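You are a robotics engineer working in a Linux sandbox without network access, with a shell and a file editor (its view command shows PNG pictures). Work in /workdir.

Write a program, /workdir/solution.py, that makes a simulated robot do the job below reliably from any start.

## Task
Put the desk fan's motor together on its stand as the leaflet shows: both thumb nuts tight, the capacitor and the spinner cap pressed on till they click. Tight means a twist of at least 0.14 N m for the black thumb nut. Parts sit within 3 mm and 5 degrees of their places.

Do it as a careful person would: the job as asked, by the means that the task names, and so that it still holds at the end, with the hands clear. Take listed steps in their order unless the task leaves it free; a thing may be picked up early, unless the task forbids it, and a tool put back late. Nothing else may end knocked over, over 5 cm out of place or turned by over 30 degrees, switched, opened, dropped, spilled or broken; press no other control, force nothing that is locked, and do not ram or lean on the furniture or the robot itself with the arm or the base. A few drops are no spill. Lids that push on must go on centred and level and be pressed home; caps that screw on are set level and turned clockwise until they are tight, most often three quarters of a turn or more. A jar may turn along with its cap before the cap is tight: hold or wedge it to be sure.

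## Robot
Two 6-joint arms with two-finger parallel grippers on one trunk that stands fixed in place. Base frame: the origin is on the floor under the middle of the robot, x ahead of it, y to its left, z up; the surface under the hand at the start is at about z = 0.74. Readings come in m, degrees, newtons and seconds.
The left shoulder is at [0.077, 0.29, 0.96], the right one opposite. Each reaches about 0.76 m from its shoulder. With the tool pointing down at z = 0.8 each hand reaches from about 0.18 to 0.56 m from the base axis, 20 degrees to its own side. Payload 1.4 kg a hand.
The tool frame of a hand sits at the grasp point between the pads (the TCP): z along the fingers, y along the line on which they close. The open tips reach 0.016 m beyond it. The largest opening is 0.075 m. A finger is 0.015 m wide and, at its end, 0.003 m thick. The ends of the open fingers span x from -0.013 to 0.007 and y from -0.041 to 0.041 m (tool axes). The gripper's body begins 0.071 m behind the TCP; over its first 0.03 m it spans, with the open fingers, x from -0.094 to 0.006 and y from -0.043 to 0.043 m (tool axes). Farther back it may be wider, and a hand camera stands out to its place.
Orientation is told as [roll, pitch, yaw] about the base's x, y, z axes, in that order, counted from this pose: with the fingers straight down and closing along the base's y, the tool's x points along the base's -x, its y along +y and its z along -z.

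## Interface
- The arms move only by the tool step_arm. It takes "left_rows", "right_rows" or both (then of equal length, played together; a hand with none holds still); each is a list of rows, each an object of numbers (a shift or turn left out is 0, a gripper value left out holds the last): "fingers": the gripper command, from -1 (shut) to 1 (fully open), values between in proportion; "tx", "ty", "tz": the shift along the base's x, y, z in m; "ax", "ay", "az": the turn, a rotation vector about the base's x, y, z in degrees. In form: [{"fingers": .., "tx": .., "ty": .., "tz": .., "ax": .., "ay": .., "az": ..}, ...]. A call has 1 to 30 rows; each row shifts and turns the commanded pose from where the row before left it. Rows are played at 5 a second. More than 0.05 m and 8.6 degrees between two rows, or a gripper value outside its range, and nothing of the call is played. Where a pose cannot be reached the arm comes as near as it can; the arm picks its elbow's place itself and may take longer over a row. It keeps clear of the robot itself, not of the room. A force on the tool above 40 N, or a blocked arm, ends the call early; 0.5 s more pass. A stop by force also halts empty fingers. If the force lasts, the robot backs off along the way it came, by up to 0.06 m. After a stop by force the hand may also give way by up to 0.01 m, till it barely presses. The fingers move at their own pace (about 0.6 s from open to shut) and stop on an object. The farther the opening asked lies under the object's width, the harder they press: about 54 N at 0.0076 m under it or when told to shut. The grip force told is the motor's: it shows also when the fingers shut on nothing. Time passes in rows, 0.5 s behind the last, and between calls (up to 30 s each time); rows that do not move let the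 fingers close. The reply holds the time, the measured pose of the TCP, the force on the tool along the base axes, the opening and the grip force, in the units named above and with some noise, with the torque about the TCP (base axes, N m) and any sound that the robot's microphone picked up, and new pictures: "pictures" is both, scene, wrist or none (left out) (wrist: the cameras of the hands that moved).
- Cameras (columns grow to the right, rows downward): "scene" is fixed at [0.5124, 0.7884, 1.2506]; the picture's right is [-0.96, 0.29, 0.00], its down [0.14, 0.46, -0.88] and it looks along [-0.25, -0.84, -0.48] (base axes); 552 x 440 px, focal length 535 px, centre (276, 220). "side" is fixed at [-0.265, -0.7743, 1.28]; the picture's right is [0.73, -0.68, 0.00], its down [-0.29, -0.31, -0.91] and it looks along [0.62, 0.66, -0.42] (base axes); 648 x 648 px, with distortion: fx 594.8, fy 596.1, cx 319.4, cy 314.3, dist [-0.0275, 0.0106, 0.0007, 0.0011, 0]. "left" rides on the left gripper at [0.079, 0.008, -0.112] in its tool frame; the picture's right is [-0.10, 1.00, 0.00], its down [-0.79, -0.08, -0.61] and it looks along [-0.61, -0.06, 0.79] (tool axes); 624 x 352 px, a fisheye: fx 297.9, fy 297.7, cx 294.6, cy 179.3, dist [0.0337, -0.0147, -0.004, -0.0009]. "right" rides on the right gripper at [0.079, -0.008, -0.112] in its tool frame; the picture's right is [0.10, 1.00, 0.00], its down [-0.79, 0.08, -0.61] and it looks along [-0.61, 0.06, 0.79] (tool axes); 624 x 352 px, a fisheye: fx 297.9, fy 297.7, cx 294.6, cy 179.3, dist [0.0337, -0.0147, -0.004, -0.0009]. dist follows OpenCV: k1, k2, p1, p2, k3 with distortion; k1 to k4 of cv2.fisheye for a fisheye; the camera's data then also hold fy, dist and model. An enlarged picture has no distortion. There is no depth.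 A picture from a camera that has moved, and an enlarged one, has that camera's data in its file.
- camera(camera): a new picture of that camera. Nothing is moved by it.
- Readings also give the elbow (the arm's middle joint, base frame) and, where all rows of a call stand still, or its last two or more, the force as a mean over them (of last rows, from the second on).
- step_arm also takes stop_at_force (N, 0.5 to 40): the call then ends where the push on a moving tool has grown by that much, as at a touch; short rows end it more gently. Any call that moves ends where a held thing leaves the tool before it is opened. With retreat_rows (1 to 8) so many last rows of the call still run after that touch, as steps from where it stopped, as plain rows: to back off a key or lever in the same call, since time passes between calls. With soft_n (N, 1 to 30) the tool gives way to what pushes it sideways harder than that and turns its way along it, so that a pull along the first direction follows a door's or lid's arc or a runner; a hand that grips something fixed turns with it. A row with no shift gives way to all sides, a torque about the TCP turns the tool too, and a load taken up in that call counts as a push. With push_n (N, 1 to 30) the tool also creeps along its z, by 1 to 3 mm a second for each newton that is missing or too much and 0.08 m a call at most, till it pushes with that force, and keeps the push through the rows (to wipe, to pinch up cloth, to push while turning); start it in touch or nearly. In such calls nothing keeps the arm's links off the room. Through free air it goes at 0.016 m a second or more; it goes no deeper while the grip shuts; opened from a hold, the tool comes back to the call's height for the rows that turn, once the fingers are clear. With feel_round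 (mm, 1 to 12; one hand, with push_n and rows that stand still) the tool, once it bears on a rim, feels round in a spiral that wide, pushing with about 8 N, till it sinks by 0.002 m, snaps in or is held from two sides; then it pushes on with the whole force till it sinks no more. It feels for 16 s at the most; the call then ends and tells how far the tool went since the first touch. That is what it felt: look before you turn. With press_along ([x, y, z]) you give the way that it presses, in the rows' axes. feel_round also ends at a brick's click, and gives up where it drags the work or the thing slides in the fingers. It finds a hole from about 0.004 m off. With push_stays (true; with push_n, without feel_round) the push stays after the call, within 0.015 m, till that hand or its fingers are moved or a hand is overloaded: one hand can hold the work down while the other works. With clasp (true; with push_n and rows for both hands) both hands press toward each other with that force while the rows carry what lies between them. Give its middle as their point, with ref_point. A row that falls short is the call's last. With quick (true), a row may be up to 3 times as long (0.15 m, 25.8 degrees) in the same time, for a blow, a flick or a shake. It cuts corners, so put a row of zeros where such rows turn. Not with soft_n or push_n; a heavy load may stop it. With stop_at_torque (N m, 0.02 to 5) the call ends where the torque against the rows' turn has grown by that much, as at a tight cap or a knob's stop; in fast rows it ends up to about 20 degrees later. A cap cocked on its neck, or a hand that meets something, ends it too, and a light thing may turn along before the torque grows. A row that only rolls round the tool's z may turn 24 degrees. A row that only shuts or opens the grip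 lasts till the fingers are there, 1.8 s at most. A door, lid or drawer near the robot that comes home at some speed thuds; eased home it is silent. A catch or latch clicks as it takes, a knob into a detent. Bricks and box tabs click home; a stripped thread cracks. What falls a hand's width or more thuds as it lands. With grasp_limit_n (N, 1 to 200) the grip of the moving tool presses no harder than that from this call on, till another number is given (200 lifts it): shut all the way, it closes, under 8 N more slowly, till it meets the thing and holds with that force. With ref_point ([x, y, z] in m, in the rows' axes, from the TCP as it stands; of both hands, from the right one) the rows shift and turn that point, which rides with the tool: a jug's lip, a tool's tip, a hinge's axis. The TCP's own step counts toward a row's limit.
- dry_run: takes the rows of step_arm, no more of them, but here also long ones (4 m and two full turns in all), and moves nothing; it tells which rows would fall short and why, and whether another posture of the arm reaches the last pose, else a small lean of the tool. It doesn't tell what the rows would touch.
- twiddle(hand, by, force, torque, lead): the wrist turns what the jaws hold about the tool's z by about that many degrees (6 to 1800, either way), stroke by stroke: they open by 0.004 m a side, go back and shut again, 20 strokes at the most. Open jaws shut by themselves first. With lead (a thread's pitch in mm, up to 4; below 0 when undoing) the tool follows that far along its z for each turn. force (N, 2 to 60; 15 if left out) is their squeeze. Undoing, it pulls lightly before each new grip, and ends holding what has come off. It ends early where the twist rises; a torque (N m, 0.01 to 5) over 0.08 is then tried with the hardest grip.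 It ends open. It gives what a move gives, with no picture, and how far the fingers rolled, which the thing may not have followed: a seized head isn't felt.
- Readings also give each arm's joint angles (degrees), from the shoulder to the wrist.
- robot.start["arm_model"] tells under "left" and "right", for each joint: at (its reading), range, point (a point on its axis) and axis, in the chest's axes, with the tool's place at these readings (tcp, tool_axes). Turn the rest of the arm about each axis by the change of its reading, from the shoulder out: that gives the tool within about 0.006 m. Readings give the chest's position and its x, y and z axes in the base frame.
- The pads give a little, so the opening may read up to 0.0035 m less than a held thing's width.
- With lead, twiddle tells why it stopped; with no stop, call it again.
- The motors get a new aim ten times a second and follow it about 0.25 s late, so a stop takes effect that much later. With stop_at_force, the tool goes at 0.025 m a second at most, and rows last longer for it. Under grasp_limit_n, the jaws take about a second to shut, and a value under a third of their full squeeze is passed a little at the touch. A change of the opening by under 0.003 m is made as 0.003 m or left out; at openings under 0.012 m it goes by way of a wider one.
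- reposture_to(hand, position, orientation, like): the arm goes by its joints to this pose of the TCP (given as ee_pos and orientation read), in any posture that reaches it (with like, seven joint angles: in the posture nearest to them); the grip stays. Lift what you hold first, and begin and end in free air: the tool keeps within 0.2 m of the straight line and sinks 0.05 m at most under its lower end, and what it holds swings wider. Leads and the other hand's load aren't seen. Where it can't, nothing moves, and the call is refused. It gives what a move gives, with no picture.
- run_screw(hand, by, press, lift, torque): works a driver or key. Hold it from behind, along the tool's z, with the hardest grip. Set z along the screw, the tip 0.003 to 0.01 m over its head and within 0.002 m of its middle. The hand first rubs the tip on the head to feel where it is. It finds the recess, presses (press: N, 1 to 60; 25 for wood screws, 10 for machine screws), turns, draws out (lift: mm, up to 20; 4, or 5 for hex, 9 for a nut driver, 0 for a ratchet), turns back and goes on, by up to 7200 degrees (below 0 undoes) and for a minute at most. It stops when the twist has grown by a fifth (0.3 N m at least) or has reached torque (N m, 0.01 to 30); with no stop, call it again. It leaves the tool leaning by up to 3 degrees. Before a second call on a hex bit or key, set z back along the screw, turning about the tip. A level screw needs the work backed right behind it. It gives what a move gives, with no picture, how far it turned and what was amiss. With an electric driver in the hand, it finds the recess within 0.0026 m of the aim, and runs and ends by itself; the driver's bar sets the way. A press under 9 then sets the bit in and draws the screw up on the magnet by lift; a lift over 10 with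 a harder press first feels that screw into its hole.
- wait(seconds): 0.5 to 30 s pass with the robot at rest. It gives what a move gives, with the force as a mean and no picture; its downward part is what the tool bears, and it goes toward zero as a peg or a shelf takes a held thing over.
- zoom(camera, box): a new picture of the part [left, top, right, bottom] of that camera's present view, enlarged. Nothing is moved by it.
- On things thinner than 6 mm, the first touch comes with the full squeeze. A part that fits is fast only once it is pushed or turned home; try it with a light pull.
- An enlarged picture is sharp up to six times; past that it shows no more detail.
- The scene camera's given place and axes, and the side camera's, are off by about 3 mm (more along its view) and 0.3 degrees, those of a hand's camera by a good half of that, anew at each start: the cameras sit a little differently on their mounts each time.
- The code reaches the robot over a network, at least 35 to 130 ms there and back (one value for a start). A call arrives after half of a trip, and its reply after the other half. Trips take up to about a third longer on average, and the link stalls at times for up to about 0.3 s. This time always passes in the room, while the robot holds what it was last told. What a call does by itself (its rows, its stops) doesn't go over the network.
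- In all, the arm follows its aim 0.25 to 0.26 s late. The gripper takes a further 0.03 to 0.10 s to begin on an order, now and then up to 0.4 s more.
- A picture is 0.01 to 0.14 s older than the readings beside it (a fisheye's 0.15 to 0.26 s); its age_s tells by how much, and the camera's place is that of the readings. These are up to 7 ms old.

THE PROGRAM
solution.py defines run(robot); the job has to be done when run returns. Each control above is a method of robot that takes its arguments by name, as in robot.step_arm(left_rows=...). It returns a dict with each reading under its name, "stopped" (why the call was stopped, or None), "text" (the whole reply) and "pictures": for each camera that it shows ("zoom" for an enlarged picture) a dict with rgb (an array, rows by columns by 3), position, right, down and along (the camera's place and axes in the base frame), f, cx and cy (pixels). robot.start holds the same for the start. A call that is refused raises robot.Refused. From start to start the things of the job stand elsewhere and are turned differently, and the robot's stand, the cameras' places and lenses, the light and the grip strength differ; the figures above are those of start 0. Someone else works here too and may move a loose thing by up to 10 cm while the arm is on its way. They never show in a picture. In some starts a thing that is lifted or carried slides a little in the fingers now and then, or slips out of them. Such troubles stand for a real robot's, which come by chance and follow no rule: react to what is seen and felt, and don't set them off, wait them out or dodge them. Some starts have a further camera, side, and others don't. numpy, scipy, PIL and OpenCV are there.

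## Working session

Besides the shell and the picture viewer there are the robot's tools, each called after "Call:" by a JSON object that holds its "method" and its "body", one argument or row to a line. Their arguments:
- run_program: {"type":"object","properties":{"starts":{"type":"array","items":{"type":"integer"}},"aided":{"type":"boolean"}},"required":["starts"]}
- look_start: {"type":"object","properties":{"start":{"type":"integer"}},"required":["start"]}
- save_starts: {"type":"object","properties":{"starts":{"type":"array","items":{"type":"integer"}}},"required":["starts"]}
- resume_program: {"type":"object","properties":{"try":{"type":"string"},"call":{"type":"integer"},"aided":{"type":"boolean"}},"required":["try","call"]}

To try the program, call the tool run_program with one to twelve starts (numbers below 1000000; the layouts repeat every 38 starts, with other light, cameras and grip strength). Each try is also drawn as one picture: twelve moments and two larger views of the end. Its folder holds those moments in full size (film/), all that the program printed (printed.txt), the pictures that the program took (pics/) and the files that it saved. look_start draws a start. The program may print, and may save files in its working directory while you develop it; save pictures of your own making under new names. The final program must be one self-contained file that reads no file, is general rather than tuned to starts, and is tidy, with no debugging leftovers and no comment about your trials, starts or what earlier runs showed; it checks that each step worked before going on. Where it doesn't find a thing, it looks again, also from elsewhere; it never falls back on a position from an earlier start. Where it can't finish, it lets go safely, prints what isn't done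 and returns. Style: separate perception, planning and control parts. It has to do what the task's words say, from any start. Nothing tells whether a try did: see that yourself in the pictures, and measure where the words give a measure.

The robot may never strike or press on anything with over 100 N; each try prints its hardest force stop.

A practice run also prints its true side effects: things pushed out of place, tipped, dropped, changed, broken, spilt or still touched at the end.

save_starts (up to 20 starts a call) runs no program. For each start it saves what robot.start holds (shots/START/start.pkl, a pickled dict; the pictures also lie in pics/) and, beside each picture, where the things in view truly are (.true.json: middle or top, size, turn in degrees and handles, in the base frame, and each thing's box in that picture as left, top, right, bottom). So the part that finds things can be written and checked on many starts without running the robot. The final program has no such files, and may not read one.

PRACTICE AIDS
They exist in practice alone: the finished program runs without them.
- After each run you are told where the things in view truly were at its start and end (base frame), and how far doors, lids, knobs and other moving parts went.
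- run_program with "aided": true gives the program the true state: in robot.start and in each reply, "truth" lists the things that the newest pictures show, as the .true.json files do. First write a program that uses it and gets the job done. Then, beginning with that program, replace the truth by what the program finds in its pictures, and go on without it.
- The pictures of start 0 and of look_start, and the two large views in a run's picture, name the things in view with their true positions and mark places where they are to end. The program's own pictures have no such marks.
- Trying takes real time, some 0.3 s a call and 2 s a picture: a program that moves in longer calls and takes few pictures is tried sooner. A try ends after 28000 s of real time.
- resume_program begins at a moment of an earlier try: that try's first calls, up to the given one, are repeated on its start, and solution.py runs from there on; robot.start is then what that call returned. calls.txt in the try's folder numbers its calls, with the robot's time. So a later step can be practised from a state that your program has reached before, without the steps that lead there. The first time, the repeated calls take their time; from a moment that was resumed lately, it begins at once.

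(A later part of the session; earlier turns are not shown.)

```bash
cd /workdir && cat src/40_eyes.py
```

```text
# ======================================================================================
# Measuring things with the hand cameras
# ======================================================================================

GOOD_FIT, FAIR_FIT = 0.5, 0.42
GOOD_SIGHTING = 0.27


class Setback(Exception):
    """A step has not worked out and has to be begun anew."""


class Unsure(Setback):
    """The part in the hand has to be put down and taken anew."""


def sober(fit, thing, eye):
    """The information in a fit, less what small faults of the shape and the lens take from it."""
    shape, T = thing.shape, fit.pose
    centre = carry(T, shape.centre)
    distance = np.linalg.norm(centre - eye)
    depth = distance * (0.001 + 0.08 * MM / shape.radius)
    floor = doubt_of((0.1 * MM, 0.1 * MM, depth), 0.06 + np.degrees(0.08 * MM / shape.radius),
                     frame=swing(UP, centre - eye))
    if thing.kind.fold == 0:
        floor += doubt_of(0, 0, 90, T[:3, :3])
    floor = lever(T[:3, 3] - centre) @ floor @ lever(T[:3, 3] - centre).T
    return np.linalg.solve(np.eye(6) + fit.information @ floor, fit.information)


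def reach_of(shape, T, doubt):
    """How far the shape's edges may lie from where they are expected."""
    moves = [lever(corner - T[:3, 3])[:3] for corner in carry(T, shape.hull[::max(1, len(shape.hull) // 12)])]
    return 2.5 * np.sqrt(max(np.linalg.eigvalsh(move @ doubt @ move.T)[-1] for move in moves))


def attitudes(kind):
    """Rotations that stand for the ways in which a loose thing may lie: flat on a level, and leaning on something."""
    def spun(rotation, step):
        return [yawed(a) @ rotation for a in range(0, 180 if kind.two_way or kind.fold else 360, step)]

    def leaning(degrees, count):
        return [about(yawed(a)[0], degrees) for a in np.linspace(0, 360, count, endpoint=False)]

    lying = [way for side in kind.sides for way in spun(side, 15)]
    if kind.fold == 0:
        upright, tilted = [np.eye(3)], leaning(22, 8) + leaning(45, 10) + leaning(68, 12)
        if not kind.two_way:
            upright, tilted = upright + leaning(180, 1), tilted + leaning(115, 12) + leaning(155, 8)
        return upright + lying, tilted
    upright = [yawed(a) for a in np.arange(0, 360 / kind.fold, 10)]
    if kind.tumbles:
        faces = [about((0, 1, 0), a) for a in (25, -25, 65, 115)]
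        faces += [about((1, 0, 0), a) @ face for a in (18, -18) for face in (np.eye(3), kind.sides[0])]
        faces += [about((1, 0, 0), a) @ kind.sides[0] for a in (38, -38)]
        return upright + lying, [way for face in faces for way in spun(face, 15)]
    return upright, [lean @ way for way in upright for lean in leaning(11, 5) if kind.seats]


def mismatch(kind, A, B):
    """How far apart two poses of a kind are, as far as its outline tells: its middle in metres, and degrees."""
    ways = np.concatenate([kind.alike, kind.alike @ kind.flip]) if kind is CAPACITOR else kind.alike
    axes = slice(0, 3) if kind.fold else slice(2, 3)
    cosine = np.einsum("kij,ij->kj", (A @ ways)[:, :3, axes], B[:3, axes]).min(1).max()
    return np.linalg.norm(carry(A, kind.middle) - carry(B, kind.middle)), np.degrees(np.arccos(min(cosine, 1)))


class Eyes:
    def __init__(self, robot, world):
        self.robot, self.world = robot, world
        self.random = np.random.default_rng(0)

    def adopt(self, hand, data):
        picture = Picture(data)
        picture.hand = hand
        hand.q = hand.chain.solve(picture.pose @ inverse(hand.told_mount))
        self.world.forget_play(hand)
        return self.aligned(picture)

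    def aligned(self, picture):
        """Puts the picture's camera where it is now believed to be."""
        hand = picture.hand
        picture.pose = hand.pose @ hand.mount
        picture.blockers = [(hand_shape(hand.gap), hand.pose), *self.world.other_hand(hand).bodies()]
        return picture

    def wide(self, hand):
        return self.adopt(hand, self.robot.camera(camera=hand.side)["pictures"][hand.side])

    def zoom(self, hand, points, margin):
        """An enlarged picture of these points and the margin (m) around them; None if they are out of view."""
        lens = hand.lens
        lens.pose = hand.pose @ hand.mount
        pixels = lens.project(points)
        margin *= lens.pixels_per_metre(np.mean(points, axis=0))
        low, high = np.maximum(pixels.min(0) - margin, 0), np.minimum(pixels.max(0) + margin, lens.size)
        if np.any(high - low < 8):
            return None
        half = np.minimum(np.maximum((high - low) / 2, 52), lens.size / 2)
        middle = np.clip((low + high) / 2, half, lens.size - half)
        corners = [int(round(value)) for value in np.r_[middle - half, middle + half]]
        return self.adopt(hand, self.robot.zoom(camera=hand.side, box=corners)["pictures"]["zoom"])

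    def close_up(self, hand, thing):
        doubt = self.world.doubt(thing, hand)
        margin = reach_of(thing.shape, thing.pose, doubt) + 3 * MM
        return self.zoom(hand, carry(thing.pose, thing.shape.hull), margin)

    def match(self, picture, thing):
        """The best fit of a thing near where it is expected."""
        self.aligned(picture)
        shape, T, others = thing.shape, thing.pose, self.world.around(thing, thing.pose)
        doubt = self.world.doubt(thing, picture.hand)
        reach = reach_of(shape, T, doubt)
        belief = T, np.linalg.inv(4 * doubt + doubt_of(0.5 * MM, 0.5))
        fits = [fit_edges(picture, shape, T, min(reach + 0.5 * MM, 4 * MM), belief, others)]
        if reach > 4 * MM or (fits[0].score < 0.8 and thing.kind.seats):
            twists = self.random.multivariate_normal(np.zeros(6), doubt, int(np.clip(reach / MM, 12, 30)))
            guesses = [T] + [nudged(T, twist) for twist in twists]
            starts = slide_outlines(picture, shape, guesses, reach + MM, others, 3, max(0.5 * MM, shape.radius / 100))
            rest = np.clip(shape.radius / 15, 1.2 * MM, 4 * MM)
            fits += [fit_edges(picture, shape, start, rest, belief, others) for start in starts]
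        return max(fits, key=lambda fit: fit.score)

    def accept(self, picture, thing, fit):
        self.world.observe(thing, picture.hand, fit.pose, sober(fit, thing, picture.eye))

    def measure(self, hand, thing, picture=None, least=GOOD_FIT):
        """Looks at a thing where it is expected and takes in what shows.

        Tells whether it was there; None if too little of it can be seen from here."""
        picture = picture or self.close_up(hand, thing)
        others = self.world.around(thing, thing.pose)
        share = Outline(self.aligned(picture), thing.shape, thing.pose, others).share if picture else 0.0
        if share < 0.06:
            return None
        fit = self.match(picture, thing)
        if fit.score >= least + 2 * max(0.14 - fit.share, 0) and fit.share >= min(0.12, 0.6 * share):
            self.accept(picture, thing, fit)
            return True
        return False if share > 0.14 else None

    def watch_stand(self, hand):
        """Measures the stand, which may have been nudged; where it is hidden, the boards tell where the hand is."""
        stand = self.world.stand
        for shift, spin, least in ((0.3 * MM, 0.15, GOOD_FIT), (5 * MM, 4, FAIR_FIT)):
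            self.world.loosen(stand, doubt_of((shift, shift, 0), 0, spin))
            seen = self.measure(hand, stand, least=least)
            if seen is None:
                self.scan(hand)
            if seen is not False:
                return
        stand.missing = True
        raise Setback("the stand is not where it was")

    def watch_load(self, hand):
        """Measures the part in a hand, which may have slid or turned between the pads."""
        if hand.gap < hand.width - 5 * MM:
            raise Setback("it has slipped out of the fingers")
        load, before, seen = hand.load, hand.load.local, False
        for shift, degrees, least in ((0.6 * MM, 1.5, GOOD_FIT), (4 * MM, 12, FAIR_FIT)):
            doubt = doubt_of((shift, 0.1 * MM, shift), (0.3, degrees), 0.3, hand.pose[:3, :3])
            self.world.loosen(load, doubt, carry(hand.pose, PAD))
            seen = self.measure(hand, load, least=GOOD_FIT if seen else least) or seen
            distance, angle = mismatch(load.kind, before, load.local)
            if seen and distance < 2 * MM and angle < 5:
                return
        if not seen:
            raise Unsure("it has shifted in the fingers")

    def calibrate(self, picture):
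        """Finds the camera's true place on the hand from the open fingers in a wide picture."""
        hand = picture.hand
        picture.blockers = []
        belief = hand.pose, np.linalg.inv(doubt_of(2 * MM, 0.15))
        fit = fit_edges(picture, hand_shape(hand.gap), hand.pose, 5 * MM, belief)
        if fit.score > GOOD_FIT:
            hand.mount = inverse(fit.pose) @ picture.pose
        return fit

    def identify(self, picture, thing, guess, reach):
        """The best fit of a thing that lies any way up, with its middle within reach of where the guess has it."""
        self.aligned(picture)
        shape, middle, others = thing.shape, thing.kind.middle, self.world.around(thing, guess)
        centre, grain = carry(guess, middle), max(0.5 * MM, shape.radius / 60)
        best, most = Fit(guess), 0.0
        for rotations, give, favour in zip(attitudes(thing.kind), (1.0, 12.0), (1.06, 1.0)):
            guesses = [pose(centre - rotation @ middle, rotation) for rotation in rotations]
            starts = slide_outlines(picture, shape, guesses, reach, others, 5, grain) if guesses else []
            firmness = np.linalg.inv(doubt_of(5 * MM, give if thing.kind.seats else 3.0, 20))
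            for T in starts + [guess] * (give == 1.0 or tilt_of(guess) > 3):
                up = min(rotations, key=lambda way: -way[2] @ T[2, :3])[2]
                belief = pose(T[:3, 3], T[:3, :3] @ swing(up, T[2, :3])) if give == 1.0 else T, firmness
                others = self.world.around(thing, T)
                fit = fit_edges(picture, shape, T, max(2 * MM, shape.radius / 8), belief, others)
                merit = favour * Outline(picture, shape, fit.pose, others, 5000).explained() if fit.score else 0.0
                if merit > most:
                    best, most = fit, merit
        return best

    def take_up(self, picture, thing, fit):
        """Starts the belief of a thing afresh from a fit."""
        if thing.kind.seats:
            self.world.place(thing, ROOM, fit.pose, doubt_of(30 * MM, 20))
        else:
            self.world.place_flat(thing, fit.pose, 0.1, 20)
        self.accept(picture, thing, fit)

    def discover(self, colours, thing):
        """Looks for a missing thing by its colours, and then for its edges; gives the points that remain in doubt."""
        world, kind, wide = self.world, thing.kind, self.aligned(colours.picture)
        known = [(part.shape, part.pose) for part in world.parts if not part.missing and part.parent is not thing]
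        evidence = colours.evidence(kind, known + ([(STAND_TOP, world.stand.pose)] if kind.seats else []))
        doubtful = []
        for score, guess in colours.sightings(evidence, kind, world.workplace):
            if score < GOOD_SIGHTING:
                break
            centre = carry(guess, kind.middle)
            doubtful.append(centre)
            if kind.seats and np.linalg.norm(centre - wide.eye) > 0.42:
                continue
            margin = 14 * MM + 0.6 * kind.shape.radius * bool(kind.sides)
            close = wide if thing in world.boards else self.zoom(wide.hand, carry(guess, kind.shape.hull), margin)
            fit = self.identify(close, thing, guess, 8 * MM + kind.shape.radius / 8) if close else Fit(guess)
            height = lowest(kind.shape, fit.pose) - TABLE
            least = GOOD_FIT + 0.05 - 0.4 * max(score - 0.55, 0)
            if (fit.score > least and fit.share > 0.5 and (not kind.seats or -15 * MM < height < 30 * MM)
                    and colours.bears_out(evidence, kind, fit.pose)):
                self.take_up(close, thing, fit)
                return []
        return doubtful

    def scan(self, hand, wanted=()):
        """Takes a wide picture, in which it measures the landmarks and looks for the wanted things.

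        Gives each thing that is still missing with the points at which it may be."""
        picture = self.wide(hand)
        for landmark in self.world.landmarks:
            if not landmark.missing:
                self.measure(hand, landmark, picture)
        wanted = [thing for thing in wanted if thing.missing]
        wanted.sort(key=lambda thing: (thing is not self.world.stand, -thing.shape.radius))
        colours = Colours(self.aligned(picture)) if wanted else None
        return [(thing, point) for thing in wanted for point in self.discover(colours, thing)]

    def review(self, hand, thing):
        """Makes out afresh how a part lies. Tells whether that bears out what was believed, and gives the picture."""
        picture = self.zoom(hand, [thing.centre], 1.15 * thing.shape.radius + 10 * MM)
        fit = self.identify(picture, thing, thing.pose, 8 * MM) if picture else Fit(thing.pose)
        if fit.score < GOOD_FIT or fit.share < 0.3:
            thing.missing = True
            return False, picture
        distance, degrees = mismatch(thing.kind, fit.pose, thing.pose)
        self.world.loosen(thing, doubt_of(1 * MM, 2))
        if distance < 12 * MM and degrees < 8:
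            near = self.match(picture, thing)
            if near.score > fit.score - 0.08:
                self.accept(picture, thing, near)
                return True, picture
        self.take_up(picture, thing, fit)
        return False, picture

    def read_label(self, picture, capacitor):
        """Takes the capacitor's printed face for its top; tells whether that face or the one opposite was in view."""
        top, bottom = (lettering(self.aligned(picture), capacitor.pose @ way) for way in (np.eye(4), CAPACITOR.flip))
        if (top is not None and top < 0.09) or (bottom is not None and bottom > 0.09):
            capacitor.local = capacitor.local @ CAPACITOR.flip
        return top is not None or bottom is not None
```

```bash
cd /workdir && cat src/70_job.py
```

```text
# ======================================================================================
# The job
# ======================================================================================

class Search:
    """Finds things with the hand cameras and makes out how they lie."""

    def __init__(self, crew, eyes):
        self.crew, self.eyes, self.world = crew, eyes, eyes.world

    def everywhere(self, first):
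        """Points all over the workplace, the nearest to the first one first."""
        low, high = self.world.workplace + [[0.07], [-0.07]]
        points = [np.array((x, y, TABLE)) for x in (low[0], high[0]) for y in np.linspace(low[1], high[1], 5)]
        return sorted(points, key=lambda point: np.linalg.norm(point - first))

    def sweep(self, things, points, distance):
        """Looks for the missing ones of these things toward each point, and from nearer wherever one may be."""
        queue, tried, sights = [(None, point) for point in points], [], []
        while queue and any(thing.missing for thing in things):
            sought, point = queue.pop(0)
            if sought is None or sought.missing:
                del sights[:-1]
                hand = self.crew.gaze(point, 0.75 * distance if sought else distance, sights)
                for thing, hint in self.eyes.scan(hand, things) if hand else []:
                    if len(tried) < 3 * len(things) and all(np.linalg.norm(hint - other) > 0.03 for other in tried):
                        tried.append(hint)
                        queue.insert(len(tried) + 1, (thing, hint))

    def survey(self):
        """Finds the stand, the boards and all the parts."""
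        world = self.world
        for hand in world.hands:
            self.eyes.scan(hand, world.landmarks)
        self.sweep(world.landmarks, self.everywhere(world.workplace.mean(0).tolist() + [TABLE]), 0.36)
        if any(thing.missing for thing in world.landmarks):
            raise Setback("the stand or a board is not to be found")
        world.mark_out()
        for part in world.parts:
            part.missing = True
        for board in world.boards[::-1]:
            parts = [part for part in world.parts if (part.kind.widths[0] > 30 * MM) == (board.kind is LARGE_BOARD)]
            self.sweep(parts, [board.centre + (x, 0, 0) for x in (0.06, -0.06)], 0.3)
        self.sweep(world.parts, self.everywhere(world.boards[0].centre), 0.28)
        missing = [part.kind.name for part in world.parts if part.missing]
        if missing:
            raise Setback("not to be found: " + ", ".join(missing))
        rotor, = world.of_kind(ROTOR)
        if tilt_of(rotor.pose) < 10:
            world.fixtures.append((SOCKET, pose((*rotor.pose[:2, 3], BOARD_TOP))))
        world.keep_out = []

    def find(self, thing):
        """Looks for a missing thing, first where it was last."""
        last = np.r_[thing.centre[:2], TABLE]
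        self.sweep([thing], [last, last] + self.everywhere(last), 0.28)
        if thing.missing:
            raise Setback(f"the {thing.kind.name} is not to be found")

    def inspect(self, thing):
        """Looks at a part from near by, till a view bears out the one before and its top is told from its foot."""
        sights, top_known = [], thing.kind is not CAPACITOR
        for _ in range(6):
            if thing.missing:
                self.find(thing)
            axis = thing.pose[:3, 2]
            hand = self.crew.gaze(thing.centre, 0.2, sights, *(([axis, -axis], None) if top_known else ([], axis)))
            if hand is None:
                break
            agreed, picture = self.eyes.review(hand, thing)
            if thing.kind is CAPACITOR:
                top_known = not thing.missing and (self.eyes.read_label(picture, thing) or (agreed and top_known))
            self.eyes.scan(hand, [thing])
            if agreed and top_known:
                return self.world.rest_flat(thing)
        raise Setback(f"the {thing.kind.name} cannot be made out")

    def confirm(self, hand, thing):
        """Measures a part on the stand, from where the hand is or else from elsewhere; tells whether it showed."""
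        sights = []
        while hand:
            self.eyes.watch_stand(hand)
            if self.eyes.measure(hand, thing):
                return True
            hand = len(sights) < 2 and self.crew.gaze(thing.centre, 0.2, sights)
        return False


class Step:
    """A step of the leaflet: the part, how it goes on, how far short of its seat it is brought, and its guide."""

    def __init__(self, kind, way=Seating, short=0, guide=None, seat=0):
        self.kind, self.way, self.short, self.guide, self.seat = kind, way, short * MM, guide, kind.seats[seat]


STEPS = (Step(BUSH), Step(STATOR), Step(ROTOR), Step(COLLAR, short=6, guide=ROTOR), Step(SHELL, guide=ROTOR),
         Step(NUT, short=5), Step(NUT, short=5, seat=1), Step(CAPACITOR, Clipping), Step(BLADE, guide=ROTOR),
         Step(CAP, Snapping, short=4, guide=BLADE))


class Job:
    def __init__(self, robot):
        self.world = World(robot.start)
        self.eyes, self.planner = Eyes(robot, self.world), Planner(self.world)
        self.crew = Crew(robot, self.planner)
        self.search = Search(self.crew, self.eyes)
        self.troubles, self.trouble = (Setback, robot.Refused, np.linalg.LinAlgError), None
        self.site = None
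        for hand in self.world.hands:
            self.eyes.calibrate(self.eyes.adopt(hand, robot.start["pictures"][hand.side]))

    # ---- handling

    def take(self, hand, thing, grasp, newtons):
        """Closes the fingers on a thing, after a last look from just over it."""
        arm, hold = self.crew.use(hand), inverse(thing.pose) @ grasp.pose
        arm.travel(drawn_out(grasp.pose, APPROACH), grasp.opening)
        for _ in range(3):
            before = thing.pose @ hold
            if self.eyes.measure(hand, thing) is False:
                thing.missing = thing is self.world.stand
                raise Setback(f"the {thing.kind.name} is not where it was")
            self.world.rest_flat(thing)
            change = twist_between(before, thing.pose @ hold)
            if np.linalg.norm(change[:3]) < 4 * MM and np.linalg.norm(change[3:]) < np.radians(3):
                break
            arm.glide(drawn_out(thing.pose @ hold, APPROACH))
        arm.glide(drawn_out(thing.pose @ hold, 0.6 * APPROACH))
        thing.tried.append(thing.pose @ hold)
        arm.glide(thing.pose @ hold, 6 * MM, push=0.0)
        if not arm.settle(thing.pose @ hold, 0.8 * MM):
            raise Blocked("something is in the way")
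        arm.shut(newtons)
        if not grasp.width - 5 * MM < hand.gap < grasp.width + 5 * MM:
            raise Setback(f"the fingers have missed the {thing.kind.name}")
        pad, across = carry(hand.pose, PAD), hand.pose[:3, 1]
        T = turned_about(thing.pose, pad, swing(thing.pose[:3, :3] @ hold[:3, 1], across))
        T = shifted(T, across * ((pad - carry(T, thing.kind.middle * UP)) @ across))
        T = min(T @ thing.kind.alike, key=lambda way: np.linalg.norm((way - grasp.place)[:3, :3]))
        self.world.place(thing, hand, T, doubt_of((1.0 * MM, 0.5 * MM, 0.8 * MM), (1.5, 2.5), 1.5, hand.pose[:3, :3]))
        hand.load, hand.width, thing.tried = thing, grasp.width, []
        return arm

    def let_go(self, arm, opening):
        """Opens the fingers on a load that is borne by something else."""
        thing = arm.hand.load
        arm.relax()
        T = thing.pose
        arm.open(opening)
        arm.hand.load = None
        if thing is self.world.stand:
            self.world.place_flat(thing, T, 2 * MM, 1.5)
        else:
            self.world.place(thing, ROOM, T, doubt_of(2 * MM, 5))

    def put_down(self, arm, *ways):
        """Sets the part in the hand down on a free spot, in the first of these ways that is in reach."""
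        hand, thing = arm.hand, arm.hand.load
        for how, drop in itertools.product((*ways, "as it is"), (0.0, 2 * MM, 4 * MM)):
            goal = self.planner.set_down(hand, thing, how, drop)
            release = goal and self.planner.release(hand, hand.width, goal)
            if release:
                break
        else:
            raise Setback(f"there is no place for the {thing.kind.name}")
        self.crew.use(hand).travel(raised(release.pose, APPROACH))
        self.eyes.scan(hand)
        arm.glide(raised(release.pose, 6 * MM), 6 * MM)
        arm.glide(raised(release.pose, -MM), 3 * MM, push=0.7)
        self.let_go(arm, release.opening)
        arm.rise()
        if how == "on its foot":
            thing.local = turned_about(thing.pose, thing.centre, swing(thing.pose[:3, 2], UP))

    def lift(self, thing, hand, grasp, purpose):
        """Takes a part up. Unless it is to go on its seat now, sets it down anew and looks how it lies."""
        arm = self.take(hand, thing, grasp, 50)
        arm.rise()
        if purpose != "as it is":
            self.eyes.watch_load(hand)
        if purpose not in LEANS:
            self.put_down(arm, purpose, "on its foot")
            self.search.inspect(thing)

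    def make_room(self, thing):
        """Sets aside the part that keeps the hands from this one."""
        other = self.planner.part_in_the_way(thing)
        if other:
            self.search.inspect(other)
        move = other and self.planner.next_move(other, WAYS_DOWN)
        if not move:
            raise Setback(f"there is no way to grip the {thing.kind.name}")
        self.lift(other, *move)
        self.search.inspect(thing)

    def fetch(self, thing, step):
        """Takes a part up in such a way that it can go on, if need be after setting it down anew; gives the arm."""
        purposes = ["seat", "on its foot", "seat at a slant", "on its side", "as it is"]
        for _ in range(6):
            move = self.planner.next_move(thing, purposes, step)
            if move is None:
                self.make_room(thing)
                continue
            self.lift(thing, *move)
            if move[2] in LEANS:
                return self.crew.arm_of(thing.parent)
            if move[2] == "on its foot":
                purposes[1:3] = "seat at a slant", "on its foot"
        raise Setback(f"the {thing.kind.name} cannot be taken so that it goes on")

    def insert(self, arm, step):
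        """Puts the part in the hand on, lets go and looks whether it sits."""
        world, hand, thing = self.world, arm.hand, arm.hand.load
        release = self.planner.release(hand, hand.width, self.planner.seat(step, 54))
        if release is None:
            raise Unsure(f"the {thing.kind.name} cannot go on as it is held")
        placed = raised(inverse(world.stand.pose) @ release.place, -step.short)
        guide = step.guide and world.of_kind(step.guide)[0]
        if not step.way(self.crew.use(hand), self.eyes, placed, step.short, guide).run():
            raise Unsure(f"the {thing.kind.name} does not go on")
        self.let_go(arm, release.opening)
        rest = raised(placed, Screwing.START * (thing.kind is NUT))
        world.place(thing, world.stand, world.stand.pose @ rest, doubt_of((0.7 * MM, 0.7 * MM, 1.5 * MM), 1.5))
        arm.rise()
        if not (self.search.confirm(hand, thing) and world.sits(thing, step.seat)):
            raise Setback(f"the {thing.kind.name} does not sit right")

    def screw(self, nut, seat):
        """Turns a nut tight with the hand that has the best stroke for it, and looks whether it is down."""
        strokes = {arm: self.planner.stroke(arm.hand, nut, seat, Screwing.OPENING) for arm in self.crew.arms}
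        arm = min(strokes, key=lambda arm: strokes[arm][0] + 2 * (arm in self.crew.parked))
        _, first, degrees = strokes[arm]
        if first is None:
            raise Setback("the thumb nut is out of reach")
        self.crew.use(arm.hand)
        tight = Screwing(arm, self.eyes, nut, seat, first, degrees).run()
        arm.rise()
        self.world.loosen(nut, doubt_of(0.5 * MM, 0.5))
        if not (tight and self.search.confirm(arm.hand, nut) and (nut.local - seat)[2, 3] < 1.5 * MM):
            raise Setback("the thumb nut is not tight")

    # ---- steps

    def slide_stand(self):
        """Slides the stand to where both hands can work on it, unless it stands there."""
        stand = self.world.stand
        for _ in range(2):
            self.site, goal = stand.centre, self.planner.sites()
            plans = [(self.planner.transfer(hand, stand, goal), hand) for hand in self.world.hands if goal]
            plans = [(*plan, hand) for plan, hand in plans if plan]
            if not plans:
                return
            _, grasp, release, hand = min(plans, key=lambda plan: plan[0])
            arm = self.take(hand, stand, grasp, 200)
            try:
                arm.haul(release.pose)
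            finally:
                self.let_go(arm, grasp.opening)
            arm.rise()
            self.eyes.watch_stand(hand)
        self.site = stand.centre

    def mount(self, thing, step):
        """Does what is left of a step."""
        world, arm = self.world, self.crew.arm_of(thing.parent)
        if arm is None:
            if np.linalg.norm(world.stand.centre - self.site) > 40 * MM:
                self.slide_stand()
            self.search.inspect(thing)
            if world.sits(thing, step.seat):
                world.place(thing, world.stand, thing.pose, doubt_of(0.5 * MM, 1))
            else:
                arm = self.fetch(thing, step)
        if arm:
            self.insert(arm, step)
        if thing.kind is NUT:
            self.screw(thing, step.seat)
        thing.fitted = True

    def recover(self):
        """After a setback: frees the hands, puts down what cannot stay in them and finds the stand if it has moved."""
        due = next((part for part in self.world.parts if not part.fitted), None)
        for arm in self.crew.arms:
            hand, load = arm.hand, arm.hand.load
            if load and hand.gap < hand.width - 5 * MM:
                hand.load = None
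                fallen = raised(load.pose, TABLE - lowest(load.shape, load.pose))
                self.world.place(load, ROOM, fallen, doubt_of(30 * MM, 20))
                load.missing = True
            if arm.gripping and not hand.load:
                arm.relax()
                arm.open(arm.opening)
            if arm not in self.crew.parked:
                arm.rise(APPROACH / 2)
            if hand.load and (hand.load is not due or isinstance(self.trouble, Unsure)):
                self.put_down(arm, "on its foot", "on its side")
        if self.world.stand.found and self.world.stand.missing:
            self.search.find(self.world.stand)

    def persist(self, tries, action, *arguments):
        """Tells whether the action has worked out within so many tries."""
        for _ in range(tries):
            try:
                if self.trouble:
                    self.recover()
                self.trouble = None
                action(*arguments)
                return True
            except self.troubles as trouble:
                self.trouble = trouble
                print("Setback:", trouble)
        return False

    def withdraw(self):
        for arm in self.crew.arms:
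            if arm.hand.load:
                self.put_down(arm, "on its foot", "on its side")
        for arm in self.crew.arms:
            self.crew.park(arm)

    def run(self):
        if self.persist(3, self.search.survey):
            self.persist(3, self.slide_stand)
            for thing, step in zip(self.world.parts, STEPS):
                if not self.persist(10, self.mount, thing, step):
                    break
        self.persist(3, self.withdraw)
        left = [part.kind.name for part in self.world.parts if not part.fitted]
        print("Not done: " + ", ".join(left) if left else "The motor is put together.")


def run(robot):
    Job(robot).run()
```

```bash
cd /workdir && cat src/25_find.py src/15_things.py
```

```text
# Colours: log(R / G), log(B / G) and the log of G against the table's; first the means, then the spreads.
PALETTE = {
    "wood": (0.16, -0.29, -0.08, 0.05, 0.05, 0.17), "dark wood": (0.30, -0.31, -0.60, 0.05, 0.07, 0.22),
    "pale blue": (-0.17, 0.11, -0.12, 0.04, 0.04, 0.22), "blue": (-0.35, 0.18, -0.38, 0.07, 0.05, 0.20),
    "teal": (-0.82, -0.04, -0.15, 0.20, 0.06, 0.30), "yellow": (0.13, -1.00, -0.10, 0.07, 0.28, 0.30),
    "bronze": (0.42, -0.72, -0.70, 0.12, 0.20, 0.45), "red": (0.85, -0.02, -1.10, 0.25, 0.08, 0.40),
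    "rust": (0.82, -0.20, -0.90, 0.10, 0.05, 0.25), "black": (0.00, 0.02, -1.20, 0.08, 0.12, 0.40),
    "grey": (0.01, -0.01, -0.38, 0.06, 0.08, 0.18), "white": (0.04, -0.07, 0.02, 0.04, 0.06, 0.24)}
GROUNDS = ("wood", "dark wood", "pale blue", "blue")


def colours_in(rgb):
    """For each colour of the palette: how likely each pixel is to have it."""
    red, green, blue = cv2.split(np.log(cv2.GaussianBlur(rgb.astype(np.float32), (0, 0), 0.7) + 8))
    wooden = (np.abs(red - green - 0.15) < 0.1) & (np.abs(blue - green + 0.3) < 0.12)
    light = np.percentile(green[wooden] if wooden.mean() > 0.01 else green, 85)
    features = np.dstack([red - green, blue - green, green - light])
    odds = {name: (1 + np.sum(((features - np.float32(row[:3])) / np.float32(row[3:])) ** 2, 2) / 8) ** -5.5
            / float(np.prod(row[3:])) for name, row in PALETTE.items()}
    total = sum(odds.values()) + 0.05
    return {name: value / total for name, value in odds.items()}


def silhouette(size, shape, flatten):
    """A mask of the shape; flatten takes its points to pixels."""
    mask = np.zeros(size[::-1], np.uint8)
    for solid in shape.solids:
        corners = np.clip(flatten(solid.corners), -2000, 2000)
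        cv2.fillConvexPoly(mask, cv2.convexHull(np.round(corners * 8).astype(np.int32)), 1, shift=3)
    return mask


def contrast_weights(mask, width):
    """Weights that give the mean in the mask less the mean in a band round it."""
    band = cv2.dilate(mask, cv2.getStructuringElement(cv2.MORPH_ELLIPSE, (2 * width + 1,) * 2)) - mask
    return np.float32(mask / max(mask.sum(), 1) - band / max(band.sum(), 1))


class Colours:
    """What the colours of a wide picture say."""

    def __init__(self, picture):
        self.picture, self.shares = picture, colours_in(picture.rgb)
        grid = np.stack(np.meshgrid(*[np.arange(2, count, 4) for count in picture.size]), -1)
        hands = picture.hidden(picture.at_height(grid.reshape(-1, 2), TABLE))
        hands = cv2.resize(np.float32(hands.reshape(grid.shape[:2])), picture.size)
        self.hands = cv2.dilate(hands, np.ones((7, 7), np.uint8)) > 0.2

    def mask(self, shape, T):
        return silhouette(self.picture.size, shape, lambda points: self.picture.project(carry(T, points)))

    def evidence(self, kind, others=()):
        """For each pixel: 1 for the kind's colours, 0 for the ground and a little for all else."""
        unsure = 0.15 if kind.seats else 0.45
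        own = sum(self.shares[name] for name in kind.colours)
        ground = sum(self.shares[name] for name in GROUNDS if name not in kind.colours)
        taken = self.hands | np.any([self.mask(*body) for body in others], axis=0)
        return np.float32(np.where(taken, unsure, own + unsure * (1 - own - ground)))

    def agreement(self, evidence, shape, T):
        """Up to 1: how well the evidence fills the shape's silhouette and stops at it."""
        return float(np.sum(evidence * contrast_weights(self.mask(shape, T), 4)))

    def bears_out(self, evidence, kind, T):
        """Whether the colours at a fit are those of the kind. The stator is told from the shell by its windings."""
        mask = self.mask(kind.shape, T)
        wound = np.sum(self.shares["bronze"] * mask) > 0.08 * mask.sum()
        return self.agreement(evidence, kind.shape, T) > 0.19 and kind is not (SHELL if wound else STATOR)

    def sightings(self, evidence, kind, region, count=3):
        """Upright poses in the region (its lowest and highest x and y) at which the kind may be; the best first."""
        shape = kind.shape
        span = np.linalg.norm(shape.corners[:, :2], axis=1)
        foot = BOARD_TOP if kind.seats else TABLE
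        cell = max(1.5 * MM, span.max() / 20)
        half, yaws = int(span.max() / cell) + 4, np.arange(0, 360 / kind.fold, 6) if kind.fold else [0]
        lines = [np.arange(low - half * cell, high + half * cell, cell) for low, high in region.T]
        grid = np.stack(np.meshgrid(*lines), -1)
        level = foot + shape.corners[span > 0.8 * span.max(), 2].mean()
        pixels = self.picture.project(np.c_[grid.reshape(-1, 2), np.full(grid.size // 2, level)])
        seen = cv2.remap(evidence, np.float32(pixels.reshape(grid.shape)), None, cv2.INTER_LINEAR,
                         borderValue=float(evidence[self.hands].mean()))
        masks = [silhouette((2 * half + 1,) * 2, shape, lambda points: (points @ yawed(yaw).T)[:, :2] / cell + half)
                 for yaw in yaws]
        scores = np.array([cv2.matchTemplate(seen, contrast_weights(mask, 3), cv2.TM_CCORR) for mask in masks])
        best, found = scores.max(0), []
        best[best < cv2.dilate(best, np.ones((3, 3), np.uint8))] = -1
        best[[0, -1]] = best[:, [0, -1]] = -1
        for _ in range(count):
            v, u = np.unravel_index(best.argmax(), best.shape)
            T = pose((*grid[v + half, u + half], foot), yawed(yaws[scores[:, v, u].argmax()]))
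            found.append((float(best[v, u]), T))
            cv2.circle(best, (int(u), int(v)), half, -1.0, -1)
        return found


def lettering(picture, T):
    """How much of the capacitor's top face is dark with print; None if that face doesn't show well."""
    points = carry(T, np.array(list(itertools.product(np.arange(-4, 4.1, 0.5), np.arange(-14, 14.1, 0.25), [25]))) * MM)
    pixels = picture.project(points)
    shown = picture.contains(pixels) & ~picture.hidden(points)
    if T[:3, 2] @ unit(picture.eye - points.mean(0)) < 0.3 or shown.mean() < 0.5:
        return None
    u, v = np.round(pixels[shown]).astype(int).T
    red = picture.rgb[v, u, 0]
    return float(np.mean(red < 0.72 * np.percentile(red, 75)))
def corner_spots(half=25.5):
    return list(itertools.product((half, -half), repeat=2))


def stand_shape():
    """The stand, seen from the motor's axis on the table; x points to the capacitor's clip."""
    solids = [rounded_box((-60, 85), (-55, 55), (2, 14), 2.7), slab(31.05, 4.7, 14, 17.45),
              cylinder(12, 17.45, 24.9, bore=7.9, count=48)]
    solids += [cylinder(5.15, 17.45, 37, x, y) for x, y in corner_spots()]
    tip = [(2.4 * np.cos(a), 84.2 + 2.4 * np.sin(a)) for a in np.radians([0, 20, 40, 60, 80])]
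    for s in (1, -1):
        solids += [lathe([(2.4, 37)] + tip, 25.5 * s, 25.5 * s, count=24),
                   box((29.4 * s, 31.1 * s), (-21, 21), (17.45, 23.5)),
                   box((-21, 21), (29.4 * s, 31.1 * s), (17.45, 23.5)),
                   box((49.4, 71), (19 * s, 21.85 * s), (14, 20.7)),
                   box((49.4, 52.3), (9.1 * s, 19 * s), (14, 20.7)),
                   box((68.1, 71), (9.1 * s, 19 * s), (14, 20.7))]
    return Shape(solids)


def stator_shape():
    holes = [(x, y, 3.1) for x, y in corner_spots()] + [(0, 0, 18.25)]
    return Shape([slab(31, 5.2, 0, 18, holes=holes), cylinder(27, 18, 26, bore=19, weight=0),
                  cylinder(27, -8, 0, bore=19, weight=0)])


def rotor_shape():
    return Shape([lathe([(3, 0), (3.95, 1), (3.95, 16.2)], weight=0.3),
                  lathe([(15.95, 16.2), (17.15, 17.4), (17.15, 33), (15.95, 34.2)], count=48),
                  lathe([(3.98, 34.2), (3.98, 68), (2.97, 69)]), lathe([(2.97, 69), (2.97, 104), (2, 105)])])


def nut_shape():
    solids = [cylinder(9.9, 3, 13.1, bore=2.9, count=48), cylinder(6, 0, 3, bore=2.9)]
    for solid in solids:
        solid.edges[np.linalg.norm(solid.edges[:, :3] - 3 * MM * UP, axis=1) < 3.2 * MM, 12] = 0
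    return Shape(solids)


def cap_shape():
    profile = [(12.1, 0), (12.1, 12.05), (11.35, 16.1), (7.9, 19.85), (3.0, 21.2)]
    return Shape([lathe(profile, count=48), cylinder(3.3, -0.02, 1)])


def shell_shape():
    vents = [(19 * np.cos(a), 19 * np.sin(a), 3.87) for a in np.radians(np.arange(22.5, 360, 45))]
    solids = [slab(31, 5, 13, 16, holes=[(x, y, 3.1) for x, y in corner_spots()] + vents + [(0, 0, 4.3)]),
              cylinder(9, 16, 21, bore=4.3)]
    solids += [cylinder(5.4, 0, 13, x, y, bore=3.1, weight=0.5) for x, y in corner_spots()]
    for s in (1, -1):
        solids += [box((29.2 * s, 31 * s), (-21, 21), (4, 13), weight=0.5),
                   box((-21, 21), (29.2 * s, 31 * s), (4, 13), weight=0.5)]
    return Shape(solids)


def blade_shape():
    rim = np.array([(16.3, 7.4, 14.9), (32, 18.3, 14.9), (42.4, 29.3, 15.1), (49.3, 34.2, 15.2), (57.8, 36.2, 15.4),
                    (69.5, 33.1, 15.3), (86.3, 11.7, 10.8), (84, -19.3, 6.1), (65, -41.1, 2.8), (51.6, -45.4, 2.8),
                    (40.4, -44, 2.6), (32.7, -39.2, 2.5), (25.9, -31.8, 2.5), (13.9, -11.6, 2.6)])
    return Shape([cylinder(18.05, 0, 25.9, bore=3.25, count=48)]
                 + [Solid(rim @ yawed(a).T, weight=0.15, sheet=True) for a in (0, 120, 240)])


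def finger_solids(side, gap):
    """A finger in the tool's frame: its tip, its shank, and its foot with the heel."""
    def section(z, back, inner, front_outer, back_outer):
        corners = [(6.7, inner), (6.7, front_outer), (back, inner), (back, back_outer)]
        return [(x, side * (gap / MM / 2 + y), z) for x, y in corners]

    end = [(x, side * (gap / MM / 2 + y), 16) for x in (-3.3, 5.5) for y in (0.7, 2.0)]
    knee, root = section(-13.2, -31, 0.8, 7.6, 4.1), section(-56, -68, 3, 25.7, 8)
    heel = [(x, side * (gap / MM / 2 + y), z) for x, z in ((-52, -33), (-97, -51)) for y in (3, 12)]
    solids = [Solid(end + section(15, -4.3, 0.5, 2.6, 1.5) + knee, spacing=1.0), Solid(knee + root, spacing=3),
              Solid(root + heel + section(-71, -97, 3, 25.7, 14), weight=0, spacing=6)]
    for solid in solids[:2]:
        solid.edges[np.min(np.abs(solid.edges[:, 2:3] / MM - (-13.2, -56)), axis=1) < 0.01, 12] = 0
    return solids


@functools.lru_cache(maxsize=None)
def hand_of_gap(millimetres):
    body = [box((-97, 9), (-48, 48), (-105, -65.5), weight=0, spacing=10),
            cylinder(33, -143, -105, -44, weight=0, spacing=12, count=12),
            cylinder(92, -275, -143, -44, weight=0, spacing=20, count=12)]
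    fingers = finger_solids(1, millimetres * MM) + finger_solids(-1, millimetres * MM)
    shape = Shape(fingers + body)
    shape.sharp[:] = False
    return shape


def hand_shape(gap):
    """The hand in the tool's frame, without its camera."""
    return hand_of_gap(round(gap / MM * 2) / 2)


PAD = np.array([1, 0, 10]) * MM
CAMERA_BODY = Shape([lathe([(12, -146), (22, -132), (22, -116), (12, -102)], 88, 0, count=8, weight=0, spacing=8),
                     box((-15, 80), (-14, 14), (-135, -112), weight=0, spacing=10)])
ROBOT_SHELF = Shape([box((-100, 150), (-420, 420), (835, 890), weight=0, spacing=10)])

UNKNOWN_TABLE = Shape([ramp([(150, 740), (150, 865), (900, 865), (900, 740)], -700, 500),
                       ramp([(520, 865), (580, 1020), (900, 1020), (900, 865)], -700, 500)], 50 * MM)
LEAFLET = Shape([ramp([(0, 740), (100, 1015), (300, 1015), (300, 740)], -590, -90)], 50 * MM)
CLOTH = Shape([ramp([(170, 740), (178, 775), (265, 860), (450, 860), (450, 740)], -90, 250)], 50 * MM)
SOCKET = Shape([cylinder(12, 0, 17, weight=0, count=12)])


class Kind:
    """A kind of thing. Lengths come in mm.

    fold: how many turns about its z look alike (0: it is round). two_way: it is the same upside down.
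    seats: where it belongs on the stand. mouth: how far over a seat it begins to engage.
    widths: across x, y and, if it may be taken by its ends, z. holds: the heights at which the pads may take it.
    """

    def __init__(self, name, colours, shape, fold, two_way=False, seats=(), mouth=0, widths=(), holds=(), weight=0.1):
        self.name, self.colours, self.shape = name, colours, shape
        self.fold, self.two_way, self.weight = fold, two_way, weight
        self.seats = [pose(np.array(seat) * MM) for seat in seats]
        self.mouth, self.widths, self.holds = mouth * MM, np.array(widths) * MM, np.array(holds) * MM
        self.middle = shape.centre if fold == 1 else shape.centre * UP
        self.flip = pose(2 * self.middle * UP, about((0, 1, 0), 180))
        self.alike = pose(rotation=turns(UP, np.linspace(0, 2 * np.pi, fold or 36, endpoint=False)))
        if two_way:
            self.alike = np.concatenate([self.alike, self.alike @ self.flip])
        self.tumbles = len(widths) == 3
        self.tipping_axes = [(0, 1, 0)] if not fold else [(0, 1, 0), (1, 0, 0)] if self.tumbles else []
        self.sides = [about(axis, 90) for axis in self.tipping_axes]


STAND = Kind("stand", ["blue"], stand_shape(), 1, widths=(62, 62), holds=(21,), weight=0)
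BUSH = Kind("bush", ["bronze"], Shape([cylinder(7.15, 0, 16.2, bore=4.3, count=48)]), 0, True,
            seats=[(0, 0, 18)], mouth=7, widths=(14, 14, 16), holds=(13, 11, 8))
STATOR = Kind("stator", ["bronze", "black", "grey"], stator_shape(), 4, True,
              seats=[(0, 0, 37)], mouth=49.5, widths=(62, 62), holds=(8, 11), weight=2.3)
ROTOR = Kind("rotor", ["grey", "white"], rotor_shape(), 0,
             seats=[(0, 0, 22)], mouth=25, widths=(8, 8), holds=(56, 62), weight=1.5)
COLLAR = Kind("collar", ["red"], Shape([cylinder(7.06, 0, 11.1, bore=4.35, count=48)]), 0, True,
              seats=[(0, 0, 56.2)], mouth=71, widths=(14, 14, 11), holds=(5.5, 7.5))
SHELL = Kind("shell", ["white", "grey"], shell_shape(), 4,
             seats=[(0, 0, 55)], mouth=59, widths=(62, 62), holds=(8, 11), weight=0.4)
NUT = Kind("thumb nut", ["black"], nut_shape(), 0,
           seats=[(25.5, 25.5, 71), (-25.5, -25.5, 71)], mouth=15.5, widths=(20, 20, 13), holds=(8, 10))
CAPACITOR = Kind("capacitor", ["yellow"], Shape([rounded_box((-7, 7), (-18, 18), (0, 25), 1.6)]), 2,
                 seats=[(60.2, 0, 14)], mouth=7, widths=(14, 36, 25), holds=(16, 12.5))
BLADE = Kind("fan blade", ["teal"], blade_shape(), 3,
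             seats=[(0, 0, 90.5)], mouth=36.5, widths=(36, 36), holds=(20.5, 22), weight=0.3)
CAP = Kind("spinner cap", ["white"], cap_shape(), 0, seats=[(0, 0, 116.5)], mouth=10, widths=(24, 24, 21), holds=(7, 9))
STAND_TOP = Shape(STAND.shape.solids[1:])
SMALL_BOARD = Kind("small board", ["pale blue"], Shape([box((-135, 135), (-70, 70), (0, 8), spacing=3)], 8 * MM), 2)
LARGE_BOARD = Kind("large board", ["dark wood"], Shape([box((-145, 145), (-100, 100), (0, 8), spacing=3)], 8 * MM), 2)
```

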